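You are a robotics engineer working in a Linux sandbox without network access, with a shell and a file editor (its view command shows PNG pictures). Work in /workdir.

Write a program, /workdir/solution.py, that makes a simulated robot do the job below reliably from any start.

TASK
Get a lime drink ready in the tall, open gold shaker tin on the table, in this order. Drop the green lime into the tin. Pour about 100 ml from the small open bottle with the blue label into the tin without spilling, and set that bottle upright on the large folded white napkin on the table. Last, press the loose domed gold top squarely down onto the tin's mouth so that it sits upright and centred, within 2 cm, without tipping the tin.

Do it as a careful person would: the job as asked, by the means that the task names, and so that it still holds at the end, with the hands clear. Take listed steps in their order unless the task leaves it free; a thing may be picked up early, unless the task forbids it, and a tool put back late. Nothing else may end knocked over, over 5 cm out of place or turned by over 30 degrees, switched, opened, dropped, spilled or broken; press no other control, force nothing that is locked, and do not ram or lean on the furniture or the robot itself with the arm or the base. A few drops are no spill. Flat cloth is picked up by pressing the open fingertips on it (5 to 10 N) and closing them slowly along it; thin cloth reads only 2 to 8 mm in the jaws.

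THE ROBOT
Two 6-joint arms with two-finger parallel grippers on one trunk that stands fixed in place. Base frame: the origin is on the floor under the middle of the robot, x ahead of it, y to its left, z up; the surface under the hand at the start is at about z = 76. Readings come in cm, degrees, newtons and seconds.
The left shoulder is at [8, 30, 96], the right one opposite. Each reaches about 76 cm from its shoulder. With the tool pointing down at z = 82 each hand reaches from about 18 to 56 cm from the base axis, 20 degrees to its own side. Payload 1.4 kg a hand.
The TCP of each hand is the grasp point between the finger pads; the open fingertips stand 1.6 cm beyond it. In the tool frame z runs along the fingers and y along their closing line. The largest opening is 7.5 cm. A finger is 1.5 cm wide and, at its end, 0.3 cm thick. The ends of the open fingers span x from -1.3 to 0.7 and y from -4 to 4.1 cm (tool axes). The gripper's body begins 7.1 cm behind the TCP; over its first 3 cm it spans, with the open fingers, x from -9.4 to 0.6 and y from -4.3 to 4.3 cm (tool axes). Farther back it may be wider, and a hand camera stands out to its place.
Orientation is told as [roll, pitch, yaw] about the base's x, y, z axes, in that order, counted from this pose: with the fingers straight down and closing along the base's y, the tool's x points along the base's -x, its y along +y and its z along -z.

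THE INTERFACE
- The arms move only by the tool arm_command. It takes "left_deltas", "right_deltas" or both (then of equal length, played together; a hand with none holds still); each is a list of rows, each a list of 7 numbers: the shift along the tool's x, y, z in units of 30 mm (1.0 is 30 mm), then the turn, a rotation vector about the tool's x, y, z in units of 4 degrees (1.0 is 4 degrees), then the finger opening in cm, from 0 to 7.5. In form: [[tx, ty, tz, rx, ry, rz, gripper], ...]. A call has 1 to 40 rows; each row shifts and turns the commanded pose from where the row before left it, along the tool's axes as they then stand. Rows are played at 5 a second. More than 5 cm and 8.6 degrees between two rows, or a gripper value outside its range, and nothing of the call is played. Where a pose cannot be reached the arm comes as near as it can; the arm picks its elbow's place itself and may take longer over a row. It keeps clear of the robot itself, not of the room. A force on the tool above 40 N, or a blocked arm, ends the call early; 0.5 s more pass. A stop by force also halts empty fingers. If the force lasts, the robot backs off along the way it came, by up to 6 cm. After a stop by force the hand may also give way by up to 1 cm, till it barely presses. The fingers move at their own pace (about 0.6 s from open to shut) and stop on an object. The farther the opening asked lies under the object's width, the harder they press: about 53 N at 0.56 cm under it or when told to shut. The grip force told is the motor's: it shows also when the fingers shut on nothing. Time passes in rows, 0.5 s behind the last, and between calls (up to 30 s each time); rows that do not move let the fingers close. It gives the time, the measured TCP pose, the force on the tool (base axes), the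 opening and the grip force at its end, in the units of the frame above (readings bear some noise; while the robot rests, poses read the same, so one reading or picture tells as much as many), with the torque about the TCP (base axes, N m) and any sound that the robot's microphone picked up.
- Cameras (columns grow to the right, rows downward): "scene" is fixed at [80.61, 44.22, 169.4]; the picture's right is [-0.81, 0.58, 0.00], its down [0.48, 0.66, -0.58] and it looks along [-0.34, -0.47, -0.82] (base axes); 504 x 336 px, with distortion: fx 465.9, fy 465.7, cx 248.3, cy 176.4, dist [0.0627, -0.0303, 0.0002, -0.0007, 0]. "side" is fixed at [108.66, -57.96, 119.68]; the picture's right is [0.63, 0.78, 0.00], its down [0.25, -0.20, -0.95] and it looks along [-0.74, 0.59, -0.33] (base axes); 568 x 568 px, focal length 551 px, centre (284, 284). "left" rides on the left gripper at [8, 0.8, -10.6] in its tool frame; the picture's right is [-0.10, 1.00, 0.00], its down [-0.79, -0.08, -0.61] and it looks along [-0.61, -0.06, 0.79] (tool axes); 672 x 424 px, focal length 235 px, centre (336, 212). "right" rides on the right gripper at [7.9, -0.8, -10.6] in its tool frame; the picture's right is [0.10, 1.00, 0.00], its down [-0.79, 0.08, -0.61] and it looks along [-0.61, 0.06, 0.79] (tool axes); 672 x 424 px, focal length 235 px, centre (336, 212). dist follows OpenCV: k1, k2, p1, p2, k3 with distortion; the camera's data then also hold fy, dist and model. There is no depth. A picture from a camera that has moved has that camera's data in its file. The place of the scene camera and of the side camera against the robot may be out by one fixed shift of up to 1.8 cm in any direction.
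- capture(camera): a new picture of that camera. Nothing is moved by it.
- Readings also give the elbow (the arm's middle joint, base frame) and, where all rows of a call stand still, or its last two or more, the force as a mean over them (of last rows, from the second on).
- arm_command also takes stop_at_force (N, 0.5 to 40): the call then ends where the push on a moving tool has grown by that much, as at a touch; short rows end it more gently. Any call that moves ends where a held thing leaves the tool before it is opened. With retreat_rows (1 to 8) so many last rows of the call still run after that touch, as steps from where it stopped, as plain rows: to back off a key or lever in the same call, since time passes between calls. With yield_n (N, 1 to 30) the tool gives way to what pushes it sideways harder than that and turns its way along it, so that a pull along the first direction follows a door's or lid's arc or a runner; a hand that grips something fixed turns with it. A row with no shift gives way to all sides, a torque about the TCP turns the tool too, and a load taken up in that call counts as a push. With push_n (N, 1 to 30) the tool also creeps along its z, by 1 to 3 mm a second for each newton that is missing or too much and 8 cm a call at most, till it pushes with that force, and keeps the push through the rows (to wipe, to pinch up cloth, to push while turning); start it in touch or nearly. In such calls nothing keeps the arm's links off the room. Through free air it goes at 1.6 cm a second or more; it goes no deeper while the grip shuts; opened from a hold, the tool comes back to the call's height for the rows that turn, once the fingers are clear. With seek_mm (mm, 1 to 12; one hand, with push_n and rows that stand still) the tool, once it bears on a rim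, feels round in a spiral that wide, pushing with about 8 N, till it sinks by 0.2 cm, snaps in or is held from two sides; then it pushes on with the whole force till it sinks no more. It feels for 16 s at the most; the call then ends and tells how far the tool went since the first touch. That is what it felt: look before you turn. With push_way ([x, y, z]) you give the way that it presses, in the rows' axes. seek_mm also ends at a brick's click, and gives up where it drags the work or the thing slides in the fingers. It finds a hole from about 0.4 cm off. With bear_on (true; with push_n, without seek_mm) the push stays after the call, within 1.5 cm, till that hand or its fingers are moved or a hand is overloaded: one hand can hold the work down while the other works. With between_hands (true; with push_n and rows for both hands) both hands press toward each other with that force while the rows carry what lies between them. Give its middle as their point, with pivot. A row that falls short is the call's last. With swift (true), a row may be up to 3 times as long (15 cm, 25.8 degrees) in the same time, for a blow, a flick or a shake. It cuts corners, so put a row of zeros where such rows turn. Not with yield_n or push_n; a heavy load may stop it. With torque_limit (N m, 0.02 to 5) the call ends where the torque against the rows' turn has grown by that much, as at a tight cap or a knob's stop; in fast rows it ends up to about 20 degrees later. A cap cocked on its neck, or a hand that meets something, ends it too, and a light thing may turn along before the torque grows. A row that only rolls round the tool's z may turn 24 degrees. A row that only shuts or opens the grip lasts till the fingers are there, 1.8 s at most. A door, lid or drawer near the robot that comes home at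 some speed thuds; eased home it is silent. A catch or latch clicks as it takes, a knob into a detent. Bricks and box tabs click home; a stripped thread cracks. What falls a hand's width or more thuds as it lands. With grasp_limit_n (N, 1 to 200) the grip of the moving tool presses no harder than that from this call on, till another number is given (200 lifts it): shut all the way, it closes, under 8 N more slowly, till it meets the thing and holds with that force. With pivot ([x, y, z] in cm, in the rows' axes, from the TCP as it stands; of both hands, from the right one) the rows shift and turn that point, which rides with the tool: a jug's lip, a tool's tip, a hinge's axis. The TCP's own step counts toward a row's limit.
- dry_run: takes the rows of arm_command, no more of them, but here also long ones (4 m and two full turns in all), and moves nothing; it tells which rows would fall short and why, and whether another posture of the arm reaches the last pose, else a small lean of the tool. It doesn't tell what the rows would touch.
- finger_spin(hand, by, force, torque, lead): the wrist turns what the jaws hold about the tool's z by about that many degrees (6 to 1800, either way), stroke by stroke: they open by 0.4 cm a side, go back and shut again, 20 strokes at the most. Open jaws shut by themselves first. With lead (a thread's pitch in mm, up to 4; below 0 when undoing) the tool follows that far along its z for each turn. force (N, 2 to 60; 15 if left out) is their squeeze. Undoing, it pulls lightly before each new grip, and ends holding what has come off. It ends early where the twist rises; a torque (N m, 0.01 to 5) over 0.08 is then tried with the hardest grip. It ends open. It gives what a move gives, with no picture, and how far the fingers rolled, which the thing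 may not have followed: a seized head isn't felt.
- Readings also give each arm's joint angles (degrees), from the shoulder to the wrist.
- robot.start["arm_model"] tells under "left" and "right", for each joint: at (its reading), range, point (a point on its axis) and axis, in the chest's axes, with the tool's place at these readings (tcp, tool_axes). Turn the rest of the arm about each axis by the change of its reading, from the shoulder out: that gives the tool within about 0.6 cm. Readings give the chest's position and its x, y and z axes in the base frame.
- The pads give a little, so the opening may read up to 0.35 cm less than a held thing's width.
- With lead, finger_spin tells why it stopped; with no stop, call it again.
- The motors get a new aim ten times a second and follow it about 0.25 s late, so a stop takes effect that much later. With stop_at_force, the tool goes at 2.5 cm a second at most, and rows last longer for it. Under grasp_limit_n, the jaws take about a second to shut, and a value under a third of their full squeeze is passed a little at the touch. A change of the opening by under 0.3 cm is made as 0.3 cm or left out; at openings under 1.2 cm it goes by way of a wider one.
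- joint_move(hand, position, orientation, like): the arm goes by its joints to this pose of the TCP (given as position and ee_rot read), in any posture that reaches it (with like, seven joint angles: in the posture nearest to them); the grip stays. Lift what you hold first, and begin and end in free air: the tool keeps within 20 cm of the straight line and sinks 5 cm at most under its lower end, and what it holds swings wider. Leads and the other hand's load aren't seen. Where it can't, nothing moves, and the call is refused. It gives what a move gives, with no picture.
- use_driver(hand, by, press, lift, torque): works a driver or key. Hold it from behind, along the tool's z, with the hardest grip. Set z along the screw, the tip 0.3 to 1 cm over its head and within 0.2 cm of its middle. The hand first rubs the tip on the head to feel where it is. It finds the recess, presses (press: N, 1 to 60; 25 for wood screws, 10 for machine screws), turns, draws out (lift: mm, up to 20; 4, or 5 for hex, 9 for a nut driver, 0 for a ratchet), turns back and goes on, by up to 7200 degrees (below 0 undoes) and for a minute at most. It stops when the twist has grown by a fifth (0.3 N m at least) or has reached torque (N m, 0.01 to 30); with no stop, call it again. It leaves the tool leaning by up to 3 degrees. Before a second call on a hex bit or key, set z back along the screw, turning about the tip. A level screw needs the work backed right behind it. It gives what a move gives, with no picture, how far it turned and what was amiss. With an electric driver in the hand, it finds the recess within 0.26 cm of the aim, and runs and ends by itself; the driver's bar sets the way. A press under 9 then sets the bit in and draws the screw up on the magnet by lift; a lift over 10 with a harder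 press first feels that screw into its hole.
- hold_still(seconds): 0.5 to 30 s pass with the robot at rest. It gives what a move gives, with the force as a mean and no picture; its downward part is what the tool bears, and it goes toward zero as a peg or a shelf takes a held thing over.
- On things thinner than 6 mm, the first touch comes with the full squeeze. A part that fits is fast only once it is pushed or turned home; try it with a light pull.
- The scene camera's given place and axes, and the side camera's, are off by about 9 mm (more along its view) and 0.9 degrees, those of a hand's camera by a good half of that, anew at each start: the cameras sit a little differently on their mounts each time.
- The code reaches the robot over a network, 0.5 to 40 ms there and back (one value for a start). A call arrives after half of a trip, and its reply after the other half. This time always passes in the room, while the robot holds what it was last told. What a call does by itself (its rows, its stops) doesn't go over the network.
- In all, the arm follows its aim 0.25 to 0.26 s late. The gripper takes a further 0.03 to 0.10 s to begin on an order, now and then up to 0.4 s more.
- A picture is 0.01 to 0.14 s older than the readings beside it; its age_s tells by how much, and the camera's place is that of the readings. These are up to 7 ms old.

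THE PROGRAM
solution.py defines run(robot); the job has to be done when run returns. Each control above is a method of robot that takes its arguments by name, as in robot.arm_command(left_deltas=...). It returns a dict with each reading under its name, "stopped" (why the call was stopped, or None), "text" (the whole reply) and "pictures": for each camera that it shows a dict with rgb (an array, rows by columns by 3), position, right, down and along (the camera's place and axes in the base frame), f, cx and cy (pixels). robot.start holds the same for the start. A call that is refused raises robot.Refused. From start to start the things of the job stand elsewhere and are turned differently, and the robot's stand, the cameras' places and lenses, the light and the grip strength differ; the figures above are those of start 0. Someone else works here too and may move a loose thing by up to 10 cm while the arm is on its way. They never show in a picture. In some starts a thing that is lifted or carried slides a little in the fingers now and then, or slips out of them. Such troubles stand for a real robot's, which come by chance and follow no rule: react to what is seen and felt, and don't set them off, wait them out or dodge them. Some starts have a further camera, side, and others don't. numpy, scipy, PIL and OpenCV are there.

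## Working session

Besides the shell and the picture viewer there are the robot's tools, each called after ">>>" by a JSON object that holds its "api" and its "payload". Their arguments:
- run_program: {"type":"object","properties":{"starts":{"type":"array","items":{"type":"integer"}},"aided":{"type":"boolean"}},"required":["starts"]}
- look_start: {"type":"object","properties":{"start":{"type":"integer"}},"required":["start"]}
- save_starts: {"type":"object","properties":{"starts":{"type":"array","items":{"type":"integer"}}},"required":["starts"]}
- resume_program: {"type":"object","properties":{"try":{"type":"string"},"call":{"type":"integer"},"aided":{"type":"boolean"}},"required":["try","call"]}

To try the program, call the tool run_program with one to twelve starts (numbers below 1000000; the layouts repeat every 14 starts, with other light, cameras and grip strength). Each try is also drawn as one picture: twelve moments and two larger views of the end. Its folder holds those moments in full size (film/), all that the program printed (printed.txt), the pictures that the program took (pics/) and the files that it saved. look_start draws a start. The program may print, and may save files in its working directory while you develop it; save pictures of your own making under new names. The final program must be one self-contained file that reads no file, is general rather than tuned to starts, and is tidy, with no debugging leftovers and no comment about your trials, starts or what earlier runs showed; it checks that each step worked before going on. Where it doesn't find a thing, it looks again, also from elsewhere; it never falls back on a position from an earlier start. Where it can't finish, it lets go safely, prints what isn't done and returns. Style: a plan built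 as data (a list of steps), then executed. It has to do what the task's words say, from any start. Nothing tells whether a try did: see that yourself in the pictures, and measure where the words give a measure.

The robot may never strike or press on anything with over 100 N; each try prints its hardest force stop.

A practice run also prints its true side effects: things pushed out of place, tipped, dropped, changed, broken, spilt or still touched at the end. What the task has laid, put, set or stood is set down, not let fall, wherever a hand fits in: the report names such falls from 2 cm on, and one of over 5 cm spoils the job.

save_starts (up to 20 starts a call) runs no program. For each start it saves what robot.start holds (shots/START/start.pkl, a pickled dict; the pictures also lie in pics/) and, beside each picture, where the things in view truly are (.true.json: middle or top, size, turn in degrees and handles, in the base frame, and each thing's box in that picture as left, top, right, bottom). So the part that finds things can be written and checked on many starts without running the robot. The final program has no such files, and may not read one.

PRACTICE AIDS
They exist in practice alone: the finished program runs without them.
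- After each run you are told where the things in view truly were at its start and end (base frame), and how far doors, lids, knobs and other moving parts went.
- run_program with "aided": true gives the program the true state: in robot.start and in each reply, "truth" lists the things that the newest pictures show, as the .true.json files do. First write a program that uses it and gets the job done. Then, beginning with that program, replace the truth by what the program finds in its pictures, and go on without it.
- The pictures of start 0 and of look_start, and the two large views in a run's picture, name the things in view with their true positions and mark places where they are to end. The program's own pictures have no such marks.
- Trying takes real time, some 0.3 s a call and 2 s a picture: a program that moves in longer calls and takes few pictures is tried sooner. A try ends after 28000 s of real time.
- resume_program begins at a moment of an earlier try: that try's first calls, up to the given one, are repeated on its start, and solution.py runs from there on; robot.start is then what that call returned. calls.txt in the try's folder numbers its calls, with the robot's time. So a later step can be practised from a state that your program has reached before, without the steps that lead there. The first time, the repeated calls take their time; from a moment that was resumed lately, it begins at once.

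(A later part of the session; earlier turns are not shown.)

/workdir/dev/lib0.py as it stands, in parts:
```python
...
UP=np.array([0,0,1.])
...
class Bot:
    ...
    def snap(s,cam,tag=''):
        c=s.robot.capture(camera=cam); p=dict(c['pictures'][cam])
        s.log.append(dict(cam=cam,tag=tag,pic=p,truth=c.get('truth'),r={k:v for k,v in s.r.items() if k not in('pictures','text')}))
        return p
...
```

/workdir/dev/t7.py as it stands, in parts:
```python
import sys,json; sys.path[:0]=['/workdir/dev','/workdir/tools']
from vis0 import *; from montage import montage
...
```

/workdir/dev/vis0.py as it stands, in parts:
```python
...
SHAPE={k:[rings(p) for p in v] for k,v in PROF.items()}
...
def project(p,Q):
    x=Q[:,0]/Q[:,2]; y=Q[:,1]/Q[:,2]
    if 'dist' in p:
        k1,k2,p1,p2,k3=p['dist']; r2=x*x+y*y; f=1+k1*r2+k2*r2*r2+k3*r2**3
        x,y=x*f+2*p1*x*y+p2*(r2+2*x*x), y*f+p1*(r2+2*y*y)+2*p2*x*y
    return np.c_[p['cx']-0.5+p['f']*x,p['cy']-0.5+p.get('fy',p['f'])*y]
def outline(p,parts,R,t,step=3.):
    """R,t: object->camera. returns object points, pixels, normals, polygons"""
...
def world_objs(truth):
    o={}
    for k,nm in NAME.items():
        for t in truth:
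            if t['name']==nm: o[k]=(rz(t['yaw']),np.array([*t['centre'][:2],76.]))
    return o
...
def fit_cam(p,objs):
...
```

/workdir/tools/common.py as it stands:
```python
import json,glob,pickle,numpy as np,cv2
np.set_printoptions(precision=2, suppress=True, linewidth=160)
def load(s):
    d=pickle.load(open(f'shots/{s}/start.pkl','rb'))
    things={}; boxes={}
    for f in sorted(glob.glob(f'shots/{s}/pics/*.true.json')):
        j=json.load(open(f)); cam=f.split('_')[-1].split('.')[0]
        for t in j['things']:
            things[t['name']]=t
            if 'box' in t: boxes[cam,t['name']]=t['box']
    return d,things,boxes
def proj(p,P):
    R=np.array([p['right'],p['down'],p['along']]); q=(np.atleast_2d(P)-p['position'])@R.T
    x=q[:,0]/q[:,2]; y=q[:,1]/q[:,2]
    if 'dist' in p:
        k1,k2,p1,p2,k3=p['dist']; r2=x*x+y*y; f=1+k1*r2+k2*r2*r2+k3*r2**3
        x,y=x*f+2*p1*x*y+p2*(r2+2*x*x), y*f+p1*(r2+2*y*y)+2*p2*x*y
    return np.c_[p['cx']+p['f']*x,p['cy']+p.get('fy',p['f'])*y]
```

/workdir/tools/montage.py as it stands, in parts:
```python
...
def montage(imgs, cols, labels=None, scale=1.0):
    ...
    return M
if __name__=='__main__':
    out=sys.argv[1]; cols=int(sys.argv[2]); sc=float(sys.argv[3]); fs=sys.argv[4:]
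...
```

View /workdir/out/m1.png

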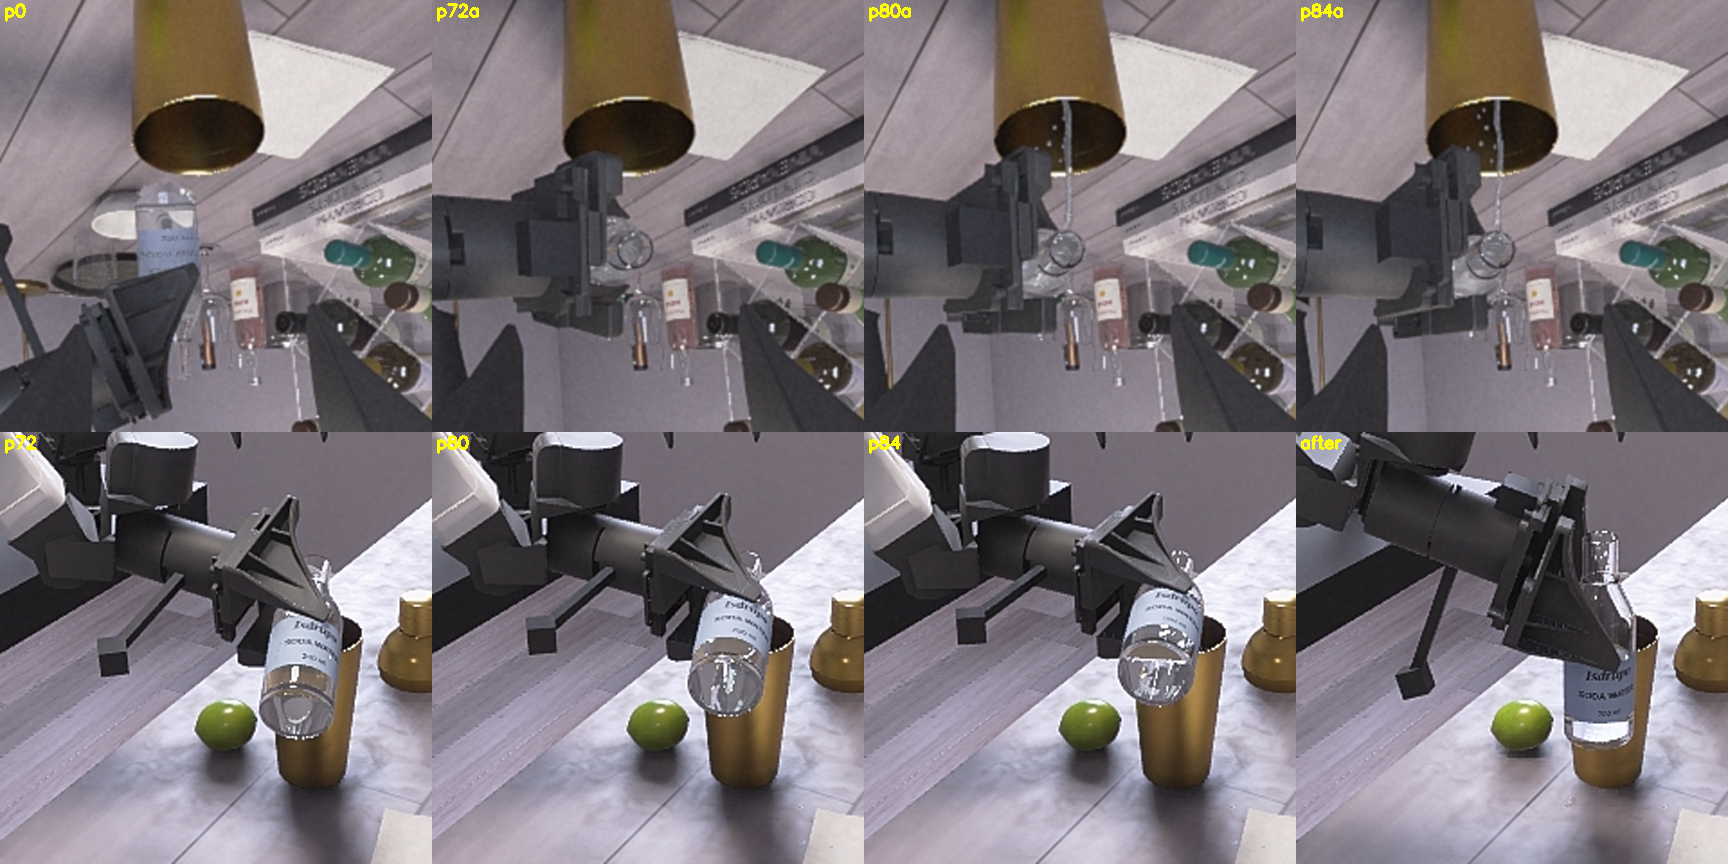

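View /workdir/out/m2.png

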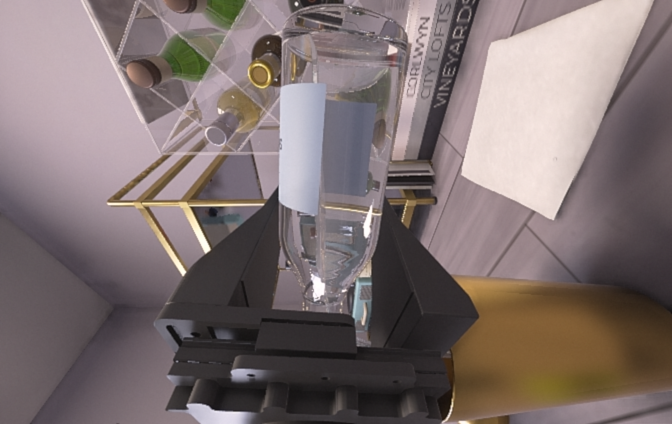

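```bash
cd /workdir; cat > dev/t8.py <<'E'
import sys; sys.path[:0]=['/workdir/dev','/workdir/tools']
from vis0 import *; from montage import montage
from common import load
def billboard(p,Rc,pc,t,half=3.6,H=17,sc=50):
    v=t-pc; v[2]=0; v/=np.linalg.norm(v); side=np.cross(v,UP)
    uu,zz=np.meshgrid(np.arange(-half,half,1/sc),np.arange(H,-1.2,-1/sc)); P=t+uu[...,None]*side+zz[...,None]*UP
    u=project(p,(P.reshape(-1,3)-pc)@Rc).reshape(*uu.shape,2).astype(np.float32)
    im=cv2.remap(p['rgb'][:,:,::-1],u[...,0],u[...,1],cv2.INTER_CUBIC)
    for z in range(0,17): cv2.line(im,(0,int((H-z)*sc)),(10,int((H-z)*sc)),(0,255,255),1); cv2.putText(im,str(z),(11,int((H-z)*sc)+4),0,0.35,(0,255,255))
    return im
if __name__=='__main__':
    ims=[]
    D=pickle.load(open('runs/005_start8/log.pkl','rb')); L=D['log']; objs=world_objs(D['start']['truth'])
    def add(p,objs,Rc,pc):
        im=billboard(p,Rc,pc,objs['bottle'][1].copy()); o=outline(p,SHAPE['bottle'],Rc.T,Rc.T@(objs['bottle'][1]-pc),1)
        t=objs['bottle'][1]; v=t-pc; v[2]=0; v/=np.linalg.norm(v); side=np.cross(v,UP)
        for X in o[0][::3]:
            r=X+t-pc; Y=pc+r*((t-pc)@v)/(r@v)-t; cv2.circle(im,(int((Y@side+3.6)*50),int((17-Y[2])*50)),1,(0,0,255),-1)
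        print(pc-t); ims.append(im)
    for i in(2,3):
        Rc,pc,C,r=fit_cam(L[i]['pic'],objs); add(L[i]['pic'],objs,Rc,pc)
    for s in(10,1,12):
        d,T,B=load(s); objs=world_objs(T.values()); p=d['pictures']['side']; Rc,pc,C,r=fit_cam(p,objs); add(p,objs,Rc,pc)
    cv2.imwrite('out/m1.png',montage(ims,5))
E
python3 dev/t8.py
```

```text
[-15.71  -9.03   4.83]
[-10.99  -5.42   4.35]
[ 47.85 -51.74  36.54]
[-19.12 -88.22  62.86]
[29.23 87.23 38.21]
```

View /workdir/out/m1.png

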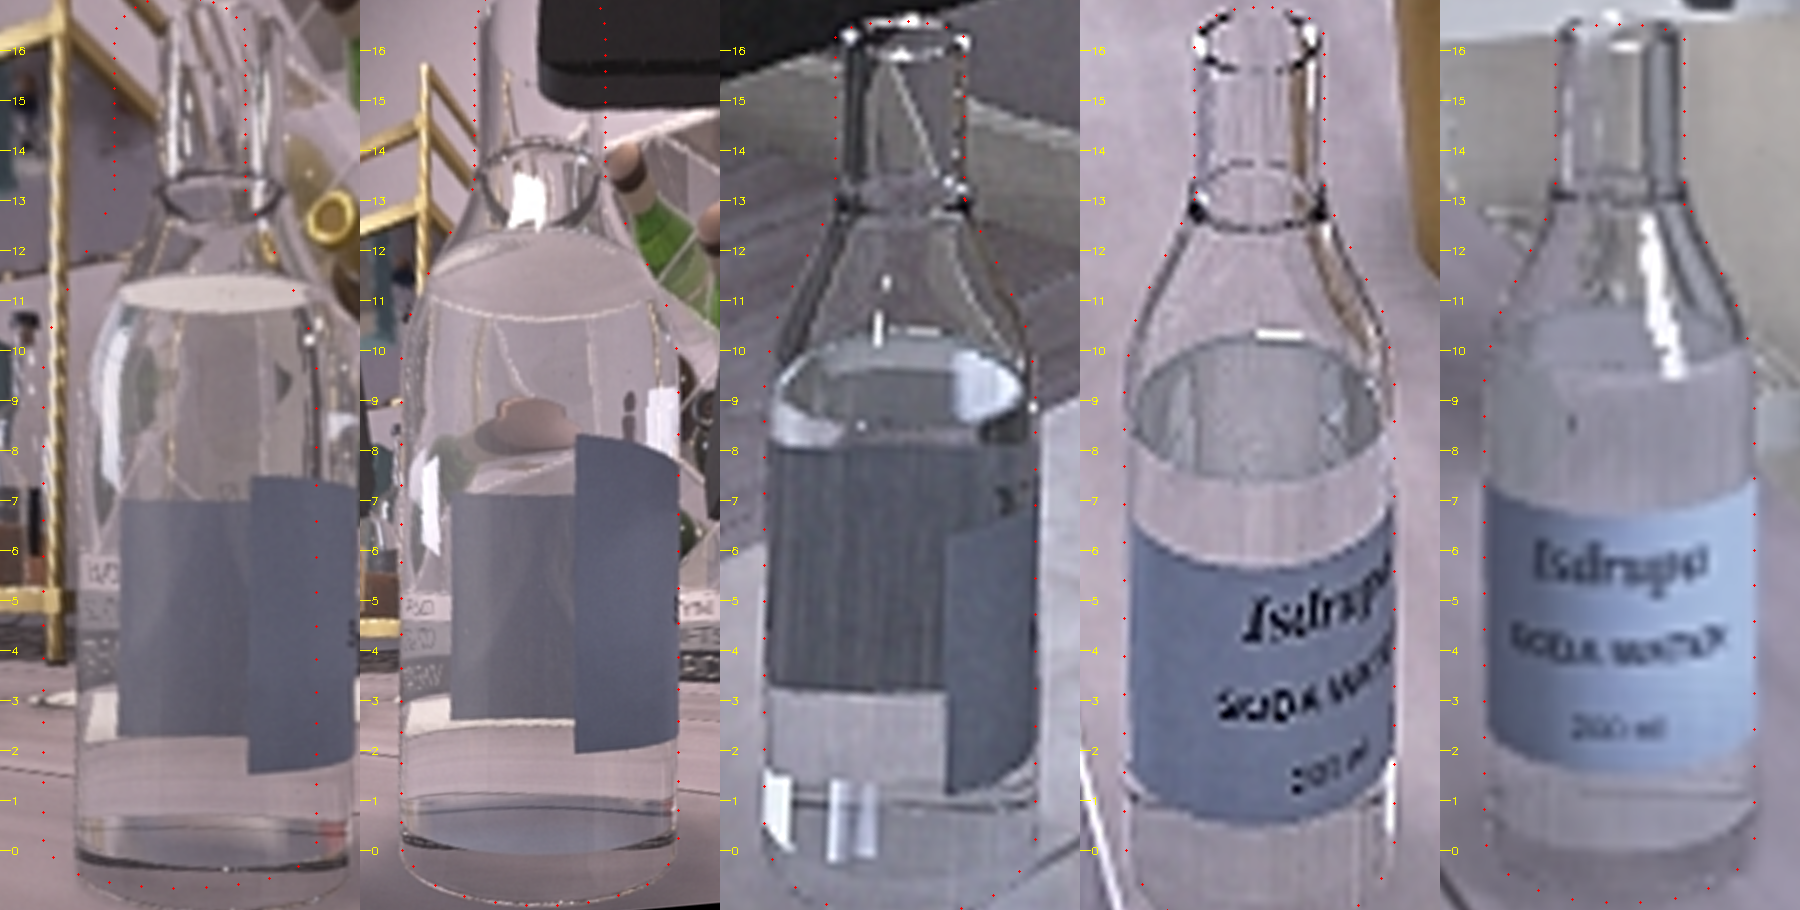

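```bash
mkdir -p /workdir/src; cd /workdir; cat > src/a_head.py <<'E'
"""Get a lime drink ready: lime into the tin, 100 ml of soda after it, bottle onto the napkin, top onto the tin.

Things are found by fitting their known shapes to the pictures.  The same fits correct the arms' joint
offsets and the cameras' mounts, so that every move is planned in true coordinates.  The amount poured is
measured from the liquid's surface in the bottle.  Lengths are in cm, angles in degrees unless noted,
poses are 4 x 4 matrices.
"""
import itertools
from dataclasses import dataclass, field
from functools import lru_cache

import cv2
import numpy as np
from scipy.ndimage import gaussian_filter1d, map_coordinates
from scipy.spatial.transform import Rotation
import pickle, time  #DBG

TABLE_Z = 76.0
X, Y, Z = np.eye(3)


class Trouble(Exception):
    """A step did not work; it may be tried again."""


class Hopeless(Exception):
    """A step did not work, and trying again would do harm."""


# ---------------------------------------------------------------------------------------------- geometry

def pose(turn=None, place=(0, 0, 0)):
    matrix = np.eye(4)
    if turn is not None:
        matrix[:3, :3] = turn
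    matrix[:3, 3] = place
    return matrix


def turned(vector):
    """Rotation matrix of a rotation vector in degrees."""
    return cv2.Rodrigues(np.radians(np.asarray(vector, float)))[0]


def turn_of(matrix):
    """Rotation vector in degrees of a rotation matrix or a pose."""
    return Rotation.from_matrix(matrix[..., :3, :3]).as_rotvec(degrees=True)


def nudge(change, about):
    """The motion that turns by change[:3] about a point and then shifts by change[3:]."""
    turn = turned(change[:3])
    return pose(turn, about - turn @ about + change[3:])


def moved(matrix, points):
    return np.asarray(points) @ matrix[:3, :3].T + matrix[:3, 3]


def shifted(matrix, by):
    return pose(place=by) @ matrix


def unit(vectors):
    return vectors / (np.linalg.norm(vectors, axis=-1, keepdims=True) + 1e-12)


def heading(vector):
    return np.degrees(np.arctan2(vector[1], vector[0]))


def level(azimuth):
    """The level unit vector with this heading."""
    return turned(Z * azimuth) @ X


def lean_of(matrix):
    """Angle between a thing's axis and the vertical."""
    return np.degrees(np.arccos(np.clip(matrix[2, 2], -1, 1)))


def aimed(azimuth, dip, roll=0.0):
    """Tool axes with the fingers pointing along a heading and so far below the horizon."""
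    return turned(Z * azimuth) @ turned(Y * (90 + dip)) @ turned(Z * roll)


def line(start, end, spacing=1.5):
    """Poses on the straight way from one pose to another, without the first."""
    turn = turn_of(start[:3, :3].T @ end[:3, :3])
    shift = end[:3, 3] - start[:3, 3]
    count = int(max(np.linalg.norm(shift) / spacing, np.linalg.norm(turn) / (3 * spacing))) + 1
    return np.array([pose(start[:3, :3] @ turned(turn * k), start[:3, 3] + shift * k)
                     for k in np.arange(1, count + 1) / count])


E
cat > src/b_arm.py <<'E'
# ---------------------------------------------------------------------------------------------- the arms

FULL_OPENING = 7.5
FINGERTIPS = np.array([0.0, 0.0, 1.6])
JOINT_STIFFNESS = np.array([80.0, 80.0, 80.0, 10.0, 10.0, 10.0])      # N m per radian
HOME = np.array([20.0, 0.0, 80.0, 85.0, 0.0, 0.0])
# Likely size of an arm's errors: six joint offsets, its foot's tilt and shift, its camera's turn and shift.
ARM_DOUBT = np.array([0.6, 0.5, 0.6, 3.0, 2.0, 2.0] + [0.2, 0.2, 0.01] + [0.35] * 3 + [0.4] * 3 + [0.5] * 3)


def camera_pose(picture):
    u, _, v = np.linalg.svd(np.array([picture["right"], picture["down"], picture["along"]], float).T)
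    return pose(u @ v, picture["position"])


def read_pose(reading, hand):
    turn = Rotation.from_euler("xyz", reading[hand + "_ee_rot"], degrees=True).as_matrix()
    return pose(turn @ aimed(0, 90), reading[hand + "_position"])


class Arm:
    """One arm's geometry, the errors found in it, and what it holds.

    Joint values are base swing, shoulder, elbow, wrist pitch, wrist yaw and roll, as the motors read them.
    """

    def __init__(self, hand, start):
        model = start["arm_model"][hand]
        points = np.array(model["point"]) + start["chest position"]
        foot, shoulder, elbow, wrist = points[[0, 1, 3, 4]]
        tool = read_pose(start, hand)
        self.hand = hand
        self.inward = -np.sign(foot[1])
        self.foot = np.array([foot[0], foot[1], shoulder[2]])
        self.shoulder = np.linalg.norm((shoulder - foot)[:2])
        self.upper, self.fore = np.linalg.norm(elbow - shoulder), np.linalg.norm(wrist - elbow)
        bend = np.degrees(np.arccos(unit(elbow - shoulder) @ unit(wrist - elbow)))
        self.crook = model["at"][3] - bend
        self.link = 7.4
        self.tcp = np.array([4.42, 0.0, 16.6])
        ranges = np.array(model["range"])[[1, 3, 4, 5, 6]] - np.array([0, 0, 0, 90, 0])[:, None]
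        self.limits = np.vstack([[-100, 100], ranges])
        self.limits[2, 0] = self.crook + 10
        self.rated_mount = np.linalg.inv(tool) @ camera_pose(start["pictures"][hand])
        self.rest = self.inverse(tool)
        self.home = HOME * [self.inward, 1, 1, 1, 1, 1]
        self.set_errors(np.zeros(len(ARM_DOUBT)))
        self.command = tool                 # the pose that the motors were last told
        self.target = self.rest             # the joint values that this was meant to give
        self.joints = self.rest             # the joint values last read
        self.trim = np.zeros(6)             # what is added to a target against friction and sag
        self.load = np.zeros(3)             # the force that the tool is expected to bear ...
        self.load_point = np.zeros(3)       # ... at this point of the tool
        self.grip = self.opening = FULL_OPENING
        self.held = None

    def chain(self, joints):
        """Tool poses, joint axes and points on the axes of an arm without errors."""
        swing, shoulder, elbow, pitch, yaw, roll = np.radians(np.moveaxis(joints, -1, 0))[..., None]
        out = np.cos(swing) * X + np.sin(swing) * Y
        across = np.cos(swing) * Y - np.sin(swing) * X

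        def leaning(angle):
            return np.sin(angle) * out + np.cos(angle) * Z

        at_shoulder = self.foot + self.shoulder * out
        at_elbow = at_shoulder + self.upper * leaning(shoulder)
        at_pitch = at_elbow + self.fore * leaning(shoulder + elbow - np.radians(self.crook))
        ahead, under = leaning(shoulder + elbow + pitch), leaning(shoulder + elbow + pitch + np.pi / 2)
        at_yaw = at_pitch + self.link * ahead
        along = np.cos(yaw) * ahead + np.sin(yaw) * across
        side = np.cos(yaw) * across - np.sin(yaw) * ahead
        tool = np.zeros(out.shape[:-1] + (4, 4))
        tool[..., :3, :3] = np.stack([np.cos(roll) * under + np.sin(roll) * side,
                                      np.cos(roll) * side - np.sin(roll) * under, along], -1)
        tool[..., :3, 3] = at_yaw + tool[..., :3, :3] @ self.tcp
        tool[..., 3, 3] = 1
        axes = np.stack([Z + 0 * out, across, across, across, -under, along], -2)
        points = np.stack([self.foot + 0 * out, at_shoulder, at_elbow, at_pitch, at_yaw, at_yaw], -2)
        return tool, axes, points

    def inverse(self, tool):
        """Joint values for tool poses of an arm without errors; NaN out of reach."""
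        def dot(a, b):
            return (a * b).sum(-1)

        along = tool[..., :3, 2]
        at_yaw = tool[..., :3, 3] - tool[..., :3, :3] @ self.tcp - self.foot
        out = unit(at_yaw * [1, 1, 0])
        across = np.cross(Z, out)
        ahead = unit(along - dot(along, across)[..., None] * across)
        wrist = at_yaw - self.link * ahead - self.shoulder * out
        cosine = (dot(wrist, wrist) - self.upper ** 2 - self.fore ** 2) / (2 * self.upper * self.fore)
        bend = np.arccos(np.where(np.abs(cosine) <= 1, cosine, np.nan))
        shoulder = (np.arctan2(dot(wrist, out), wrist[..., 2])
                    - np.arctan2(self.fore * np.sin(bend), self.upper + self.fore * np.cos(bend)))
        elbow = bend + np.radians(self.crook)
        pitch = (np.arctan2(dot(ahead, out), ahead[..., 2]) - shoulder - elbow + np.pi) % (2 * np.pi) - np.pi
        under = np.cross(across, ahead)
        roll = np.arctan2(dot(tool[..., :3, 0], np.cross(along, under)), dot(tool[..., :3, 0], under))
        return np.degrees(np.stack([np.arctan2(out[..., 1], out[..., 0]), shoulder, elbow, pitch,
                                    np.arcsin(np.clip(dot(along, across), -1, 1)), roll], -1))

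    def set_errors(self, errors):
        """The joint offsets are counted so that they turn the tool at its rest pose without shifting it."""
        self.errors = errors
        drift = (self.chain(self.rest + errors[:6])[0] - self.chain(self.rest)[0])[:3, 3]
        self.stand = shifted(nudge(errors[6:12], self.foot), -drift)
        self.mount = nudge(errors[12:], FINGERTIPS) @ self.rated_mount

    def tool(self, joints=None):
        """Where the tool truly is at these joint values, by default at the present ones."""
        return self.stand @ self.chain((self.joints if joints is None else joints) + self.errors[:6])[0]

    def solve(self, tool):
        """The joint values at which the tool truly has these poses."""
        return self.inverse(np.linalg.inv(self.stand) @ tool) - self.errors[:6]

    def sag(self, joints):
        """How far the soft joints give way under the expected load."""
        tool, axes, points = self.chain(joints)
        lever = (tool[..., :3, :3] @ self.load_point + tool[..., :3, 3])[..., None, :] - points
        return np.degrees((np.cross(lever, self.load) * axes).sum(-1) / 100 / JOINT_STIFFNESS)

    def slack(self, joints):
        """The least room that any joint has left to its limit; very low out of reach."""
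        room = np.minimum(joints - self.limits[:, 0], self.limits[:, 1] - joints).min(-1)
        return np.nan_to_num(room, nan=-90.0)

    def looking(self, eye, spot, roll=0.0):
        """The tool pose that has the camera at a place, and a spot in the free part of its picture."""
        sight = np.asarray(spot, float) - eye
        turn = aimed(heading(sight), np.degrees(np.arcsin(-unit(sight)[2]))) @ turned(Z * roll) @ turned(Y * 20)
        return pose(turn, eye - turn @ self.mount[:3, 3])


E
python3 - <<'E'
import sys; sys.path[:0]=['/workdir/tools']
exec(open('src/a_head.py').read()+open('src/b_arm.py').read())
from common import load
d,T,B=load(0)
L=pickle.load(open('runs/003_start4/log.pkl','rb'))
for h in('left','right'):
    a=Arm(h,L['start']); print(a.rest,a.upper,a.fore,a.crook,a.shoulder,a.limits.T); print(a.rated_mount)
    for l in [l for l in L['log'] if l['cam']==h][2:6]:
        q=a.inverse(camera_pose(l['pic'])@np.linalg.inv(a.rated_mount)); print(q,a.inverse(read_pose(l['r'],h))-q,l['r'][h+'_joint angles'],np.abs(a.chain(q)[0]@a.rated_mount-camera_pose(l['pic'])).max())
for eye,spot,roll in(((22,-24,116),(48,-12,78),0),((30,-38,110),(58,-8,78),30),((30,-38,110),(58,-8,78),-30),((24,-16,108),(62,-12,78),-30),((24,-16,108),(62,-12,78),30),((34,-18,112),(66,-14,78),30)):
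    T=a.looking(np.array(eye,float),spot,roll); print(a.solve(T),T[:3,3])
E
```

```text
[-0.2  26.87 93.21 60.02 -0.4   0.3 ] 26.399215897446656 25.225330523107125 13.769780938395328 2.000024999843752 [[-100.    -88.     23.77  -88.    -88.   -118.  ]
 [ 100.    118.    175.     88.     88.    118.  ]]
[[ -0.1   -0.79  -0.61   8.  ]
 [  1.    -0.08  -0.06   0.71]
 [  0.    -0.61   0.79 -10.65]
 [  0.     0.     0.     1.  ]]
[ -8.77   1.3   90.5   65.32 -15.66  65.91] [ 0.26 -0.03  0.02  0.21 -0.17  0.3 ] [8.5, 1.2, 0.0, 90.5, 65.5, 74.2, -66.2] 6.636469151999336e-12
[-44.2  -15.95 127.7   25.67  26.77  14.11] [ 0.1  -0.15  0.24 -0.16 -0.17  0.02] [44.1, -16.2, 0.0, 128.0, 25.7, 116.6, -14.1] 5.8122395785176195e-12
[  4.23  23.12  66.39  76.14 -27.06  25.15] [ 0.07 -0.09  0.18 -0.01 -0.11  0.1 ] [-4.3, 23.1, 0.0, 66.4, 76.3, 62.9, -25.3] 7.531752999057062e-12
[-12.65   8.33  67.42  73.14 -16.23  -8.23] [ 0.08 -0.08  0.06  0.01 -0.1   0.02] [12.6, 8.2, 0.0, 67.4, 73.3, 73.7, 8.2] 6.195932655828074e-12
[-0.22 26.98 93.28 60.53 -0.5  -0.32] 26.40381790574992 25.227597983161218 13.738801601704921 2.000024999843752 [[-100.    -88.     23.74  -88.    -88.   -118.  ]
 [ 100.    118.    175.     88.     88.    118.  ]]
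[[  0.1   -0.79  -0.61   8.  ]
 [  1.     0.08   0.06  -0.75]
 [ -0.    -0.61   0.79 -10.62]
 [  0.     0.     0.     1.  ]]
[ 6.97 11.44 72.18 79.98 28.66  8.7 ] [-0.05 -0.11  0.13 -0.04  0.01  0.02] [6.9, 11.3, 0.0, 72.3, 80.0, 61.3, 8.7] 7.65965069149388e-12
[ 25.47  -4.13 115.25  27.57  30.86  21.29] [-0.03 -0.14  0.17 -0.06  0.02 -0.01] [25.5, -4.4, 0.0, 115.4, 27.6, 59.2, 21.3] 6.153300091682468e-12
[37.64 37.36 45.37 75.35 -9.19 30.75] [-0.03 -0.3   0.52 -0.27  0.03 -0.05] [37.7, 37.1, 0.0, 45.8, 75.2, 99.2, 30.8] 6.480149750132114e-12
[ 52.93  -2.05  85.03  65.16 -22.44  65.2 ] [ 0.07 -0.01  0.04 -0.02 -0.1   0.05] [53.1, -2.1, 0.0, 85.0, 65.3, 112.5, 65.4] 6.45172804070171e-12
[23.67 -0.28 80.64 82.64  0.32 -1.06] [ 31.45 -18.81 108.18]
[-12.86  13.45  76.26  80.99  34.69 -31.51] [ 39.36 -29.87 105.13]
[  3.78 -17.81 110.17  54.77  14.94 -64.18] [ 36.2  -27.56 104.54]
[ 43.56   4.58  93.7   59.23 -28.33   6.37] [ 35.51 -12.18 102.5 ]
[ 18.68 -10.64 108.58  46.55   2.57  38.92] [ 36.38 -16.   103.09]
[10.53 16.97 71.17 65.38  8.34 31.57] [ 45.54 -17.86 105.34]
```

```bash
cd /workdir && ls -R . | head -80 && cat src/a_head.py src/b_arm.py
```

```text
.:
dev
out
pics
runs
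shots
solution.py
src
start0
tools

./dev:
exp1.py
exp2.py
lib0.py
t1.py
t2.py
t3.py
t4.py
t5.py
t6.py
t7.py
t8.py
vis0.py

./out:
ba.pkl
cams.pkl
lin.pkl
m1.png
m2.png
matches.pkl

./pics:

./runs:
002_start0
003_start10
003_start4
003_start7
003_start8
004_start8
005_start8

./runs/002_start0:
calls.txt
film
film.png
pics
printed.txt
solution.py

./runs/002_start0/film:
00_0s.png
01_5s.png
02_5s.png
03_10s.png
04_15s.png
05_15s.png
06_21s.png
07_21s.png
08_26s.png
09_31s.png
10_31s.png
11_31s.png

./runs/002_start0/pics:
000_left.json
000_left.png
000_right.json
000_right.png
000_scene.json
000_scene.png
000_side.json
000_side.png
047_right.json
047_right.png

./runs/003_start10:
calls.txt
"""Get a lime drink ready: lime into the tin, 100 ml of soda after it, bottle onto the napkin, top onto the tin.

Things are found by fitting their known shapes to the pictures.  The same fits correct the arms' joint
offsets and the cameras' mounts, so that every move is planned in true coordinates.  The amount poured is
measured from the liquid's surface in the bottle.  Lengths are in cm, angles in degrees unless noted,
poses are 4 x 4 matrices.
"""
import itertools
from dataclasses import dataclass, field
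from functools import lru_cache

import cv2
import numpy as np
from scipy.ndimage import gaussian_filter1d, map_coordinates
from scipy.spatial.transform import Rotation
import pickle, time  #DBG

TABLE_Z = 76.0
X, Y, Z = np.eye(3)


class Trouble(Exception):
    """A step did not work; it may be tried again."""


class Hopeless(Exception):
    """A step did not work, and trying again would do harm."""


# ---------------------------------------------------------------------------------------------- geometry

def pose(turn=None, place=(0, 0, 0)):
    matrix = np.eye(4)
    if turn is not None:
        matrix[:3, :3] = turn
    matrix[:3, 3] = place
    return matrix


def turned(vector):
    """Rotation matrix of a rotation vector in degrees."""
    return cv2.Rodrigues(np.radians(np.asarray(vector, float)))[0]


def turn_of(matrix):
    """Rotation vector in degrees of a rotation matrix or a pose."""
    return Rotation.from_matrix(matrix[..., :3, :3]).as_rotvec(degrees=True)


def nudge(change, about):
    """The motion that turns by change[:3] about a point and then shifts by change[3:]."""
    turn = turned(change[:3])
    return pose(turn, about - turn @ about + change[3:])


def moved(matrix, points):
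    return np.asarray(points) @ matrix[:3, :3].T + matrix[:3, 3]


def shifted(matrix, by):
    return pose(place=by) @ matrix


def unit(vectors):
    return vectors / (np.linalg.norm(vectors, axis=-1, keepdims=True) + 1e-12)


def heading(vector):
    return np.degrees(np.arctan2(vector[1], vector[0]))


def level(azimuth):
    """The level unit vector with this heading."""
    return turned(Z * azimuth) @ X


def lean_of(matrix):
    """Angle between a thing's axis and the vertical."""
    return np.degrees(np.arccos(np.clip(matrix[2, 2], -1, 1)))


def aimed(azimuth, dip, roll=0.0):
    """Tool axes with the fingers pointing along a heading and so far below the horizon."""
    return turned(Z * azimuth) @ turned(Y * (90 + dip)) @ turned(Z * roll)


def line(start, end, spacing=1.5):
    """Poses on the straight way from one pose to another, without the first."""
    turn = turn_of(start[:3, :3].T @ end[:3, :3])
    shift = end[:3, 3] - start[:3, 3]
    count = int(max(np.linalg.norm(shift) / spacing, np.linalg.norm(turn) / (3 * spacing))) + 1
    return np.array([pose(start[:3, :3] @ turned(turn * k), start[:3, 3] + shift * k)
                     for k in np.arange(1, count + 1) / count])


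# ---------------------------------------------------------------------------------------------- the arms

FULL_OPENING = 7.5
FINGERTIPS = np.array([0.0, 0.0, 1.6])
JOINT_STIFFNESS = np.array([80.0, 80.0, 80.0, 10.0, 10.0, 10.0])      # N m per radian
HOME = np.array([20.0, 0.0, 80.0, 85.0, 0.0, 0.0])
# Likely size of an arm's errors: six joint offsets, its foot's tilt and shift, its camera's turn and shift.
ARM_DOUBT = np.array([0.6, 0.5, 0.6, 3.0, 2.0, 2.0] + [0.2, 0.2, 0.01] + [0.35] * 3 + [0.4] * 3 + [0.5] * 3)


def camera_pose(picture):
    u, _, v = np.linalg.svd(np.array([picture["right"], picture["down"], picture["along"]], float).T)
    return pose(u @ v, picture["position"])


def read_pose(reading, hand):
    turn = Rotation.from_euler("xyz", reading[hand + "_ee_rot"], degrees=True).as_matrix()
    return pose(turn @ aimed(0, 90), reading[hand + "_position"])


class Arm:
    """One arm's geometry, the errors found in it, and what it holds.

    Joint values are base swing, shoulder, elbow, wrist pitch, wrist yaw and roll, as the motors read them.
    """

    def __init__(self, hand, start):
        model = start["arm_model"][hand]
        points = np.array(model["point"]) + start["chest position"]
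        foot, shoulder, elbow, wrist = points[[0, 1, 3, 4]]
        tool = read_pose(start, hand)
        self.hand = hand
        self.inward = -np.sign(foot[1])
        self.foot = np.array([foot[0], foot[1], shoulder[2]])
        self.shoulder = np.linalg.norm((shoulder - foot)[:2])
        self.upper, self.fore = np.linalg.norm(elbow - shoulder), np.linalg.norm(wrist - elbow)
        bend = np.degrees(np.arccos(unit(elbow - shoulder) @ unit(wrist - elbow)))
        self.crook = model["at"][3] - bend
        self.link = 7.4
        self.tcp = np.array([4.42, 0.0, 16.6])
        ranges = np.array(model["range"])[[1, 3, 4, 5, 6]] - np.array([0, 0, 0, 90, 0])[:, None]
        self.limits = np.vstack([[-100, 100], ranges])
        self.limits[2, 0] = self.crook + 10
        self.rated_mount = np.linalg.inv(tool) @ camera_pose(start["pictures"][hand])
        self.rest = self.inverse(tool)
        self.home = HOME * [self.inward, 1, 1, 1, 1, 1]
        self.set_errors(np.zeros(len(ARM_DOUBT)))
        self.command = tool                 # the pose that the motors were last told
        self.target = self.rest             # the joint values that this was meant to give
        self.joints = self.rest             # the joint values last read
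        self.trim = np.zeros(6)             # what is added to a target against friction and sag
        self.load = np.zeros(3)             # the force that the tool is expected to bear ...
        self.load_point = np.zeros(3)       # ... at this point of the tool
        self.grip = self.opening = FULL_OPENING
        self.held = None

    def chain(self, joints):
        """Tool poses, joint axes and points on the axes of an arm without errors."""
        swing, shoulder, elbow, pitch, yaw, roll = np.radians(np.moveaxis(joints, -1, 0))[..., None]
        out = np.cos(swing) * X + np.sin(swing) * Y
        across = np.cos(swing) * Y - np.sin(swing) * X

        def leaning(angle):
            return np.sin(angle) * out + np.cos(angle) * Z

        at_shoulder = self.foot + self.shoulder * out
        at_elbow = at_shoulder + self.upper * leaning(shoulder)
        at_pitch = at_elbow + self.fore * leaning(shoulder + elbow - np.radians(self.crook))
        ahead, under = leaning(shoulder + elbow + pitch), leaning(shoulder + elbow + pitch + np.pi / 2)
        at_yaw = at_pitch + self.link * ahead
        along = np.cos(yaw) * ahead + np.sin(yaw) * across
        side = np.cos(yaw) * across - np.sin(yaw) * ahead
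        tool = np.zeros(out.shape[:-1] + (4, 4))
        tool[..., :3, :3] = np.stack([np.cos(roll) * under + np.sin(roll) * side,
                                      np.cos(roll) * side - np.sin(roll) * under, along], -1)
        tool[..., :3, 3] = at_yaw + tool[..., :3, :3] @ self.tcp
        tool[..., 3, 3] = 1
        axes = np.stack([Z + 0 * out, across, across, across, -under, along], -2)
        points = np.stack([self.foot + 0 * out, at_shoulder, at_elbow, at_pitch, at_yaw, at_yaw], -2)
        return tool, axes, points

    def inverse(self, tool):
        """Joint values for tool poses of an arm without errors; NaN out of reach."""
        def dot(a, b):
            return (a * b).sum(-1)

        along = tool[..., :3, 2]
        at_yaw = tool[..., :3, 3] - tool[..., :3, :3] @ self.tcp - self.foot
        out = unit(at_yaw * [1, 1, 0])
        across = np.cross(Z, out)
        ahead = unit(along - dot(along, across)[..., None] * across)
        wrist = at_yaw - self.link * ahead - self.shoulder * out
        cosine = (dot(wrist, wrist) - self.upper ** 2 - self.fore ** 2) / (2 * self.upper * self.fore)
        bend = np.arccos(np.where(np.abs(cosine) <= 1, cosine, np.nan))
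        shoulder = (np.arctan2(dot(wrist, out), wrist[..., 2])
                    - np.arctan2(self.fore * np.sin(bend), self.upper + self.fore * np.cos(bend)))
        elbow = bend + np.radians(self.crook)
        pitch = (np.arctan2(dot(ahead, out), ahead[..., 2]) - shoulder - elbow + np.pi) % (2 * np.pi) - np.pi
        under = np.cross(across, ahead)
        roll = np.arctan2(dot(tool[..., :3, 0], np.cross(along, under)), dot(tool[..., :3, 0], under))
        return np.degrees(np.stack([np.arctan2(out[..., 1], out[..., 0]), shoulder, elbow, pitch,
                                    np.arcsin(np.clip(dot(along, across), -1, 1)), roll], -1))

    def set_errors(self, errors):
        """The joint offsets are counted so that they turn the tool at its rest pose without shifting it."""
        self.errors = errors
        drift = (self.chain(self.rest + errors[:6])[0] - self.chain(self.rest)[0])[:3, 3]
        self.stand = shifted(nudge(errors[6:12], self.foot), -drift)
        self.mount = nudge(errors[12:], FINGERTIPS) @ self.rated_mount

    def tool(self, joints=None):
        """Where the tool truly is at these joint values, by default at the present ones."""
        return self.stand @ self.chain((self.joints if joints is None else joints) + self.errors[:6])[0]

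    def solve(self, tool):
        """The joint values at which the tool truly has these poses."""
        return self.inverse(np.linalg.inv(self.stand) @ tool) - self.errors[:6]

    def sag(self, joints):
        """How far the soft joints give way under the expected load."""
        tool, axes, points = self.chain(joints)
        lever = (tool[..., :3, :3] @ self.load_point + tool[..., :3, 3])[..., None, :] - points
        return np.degrees((np.cross(lever, self.load) * axes).sum(-1) / 100 / JOINT_STIFFNESS)

    def slack(self, joints):
        """The least room that any joint has left to its limit; very low out of reach."""
        room = np.minimum(joints - self.limits[:, 0], self.limits[:, 1] - joints).min(-1)
        return np.nan_to_num(room, nan=-90.0)

    def looking(self, eye, spot, roll=0.0):
        """The tool pose that has the camera at a place, and a spot in the free part of its picture."""
        sight = np.asarray(spot, float) - eye
        turn = aimed(heading(sight), np.degrees(np.arcsin(-unit(sight)[2]))) @ turned(Z * roll) @ turned(Y * 20)
        return pose(turn, eye - turn @ self.mount[:3, 3])
```

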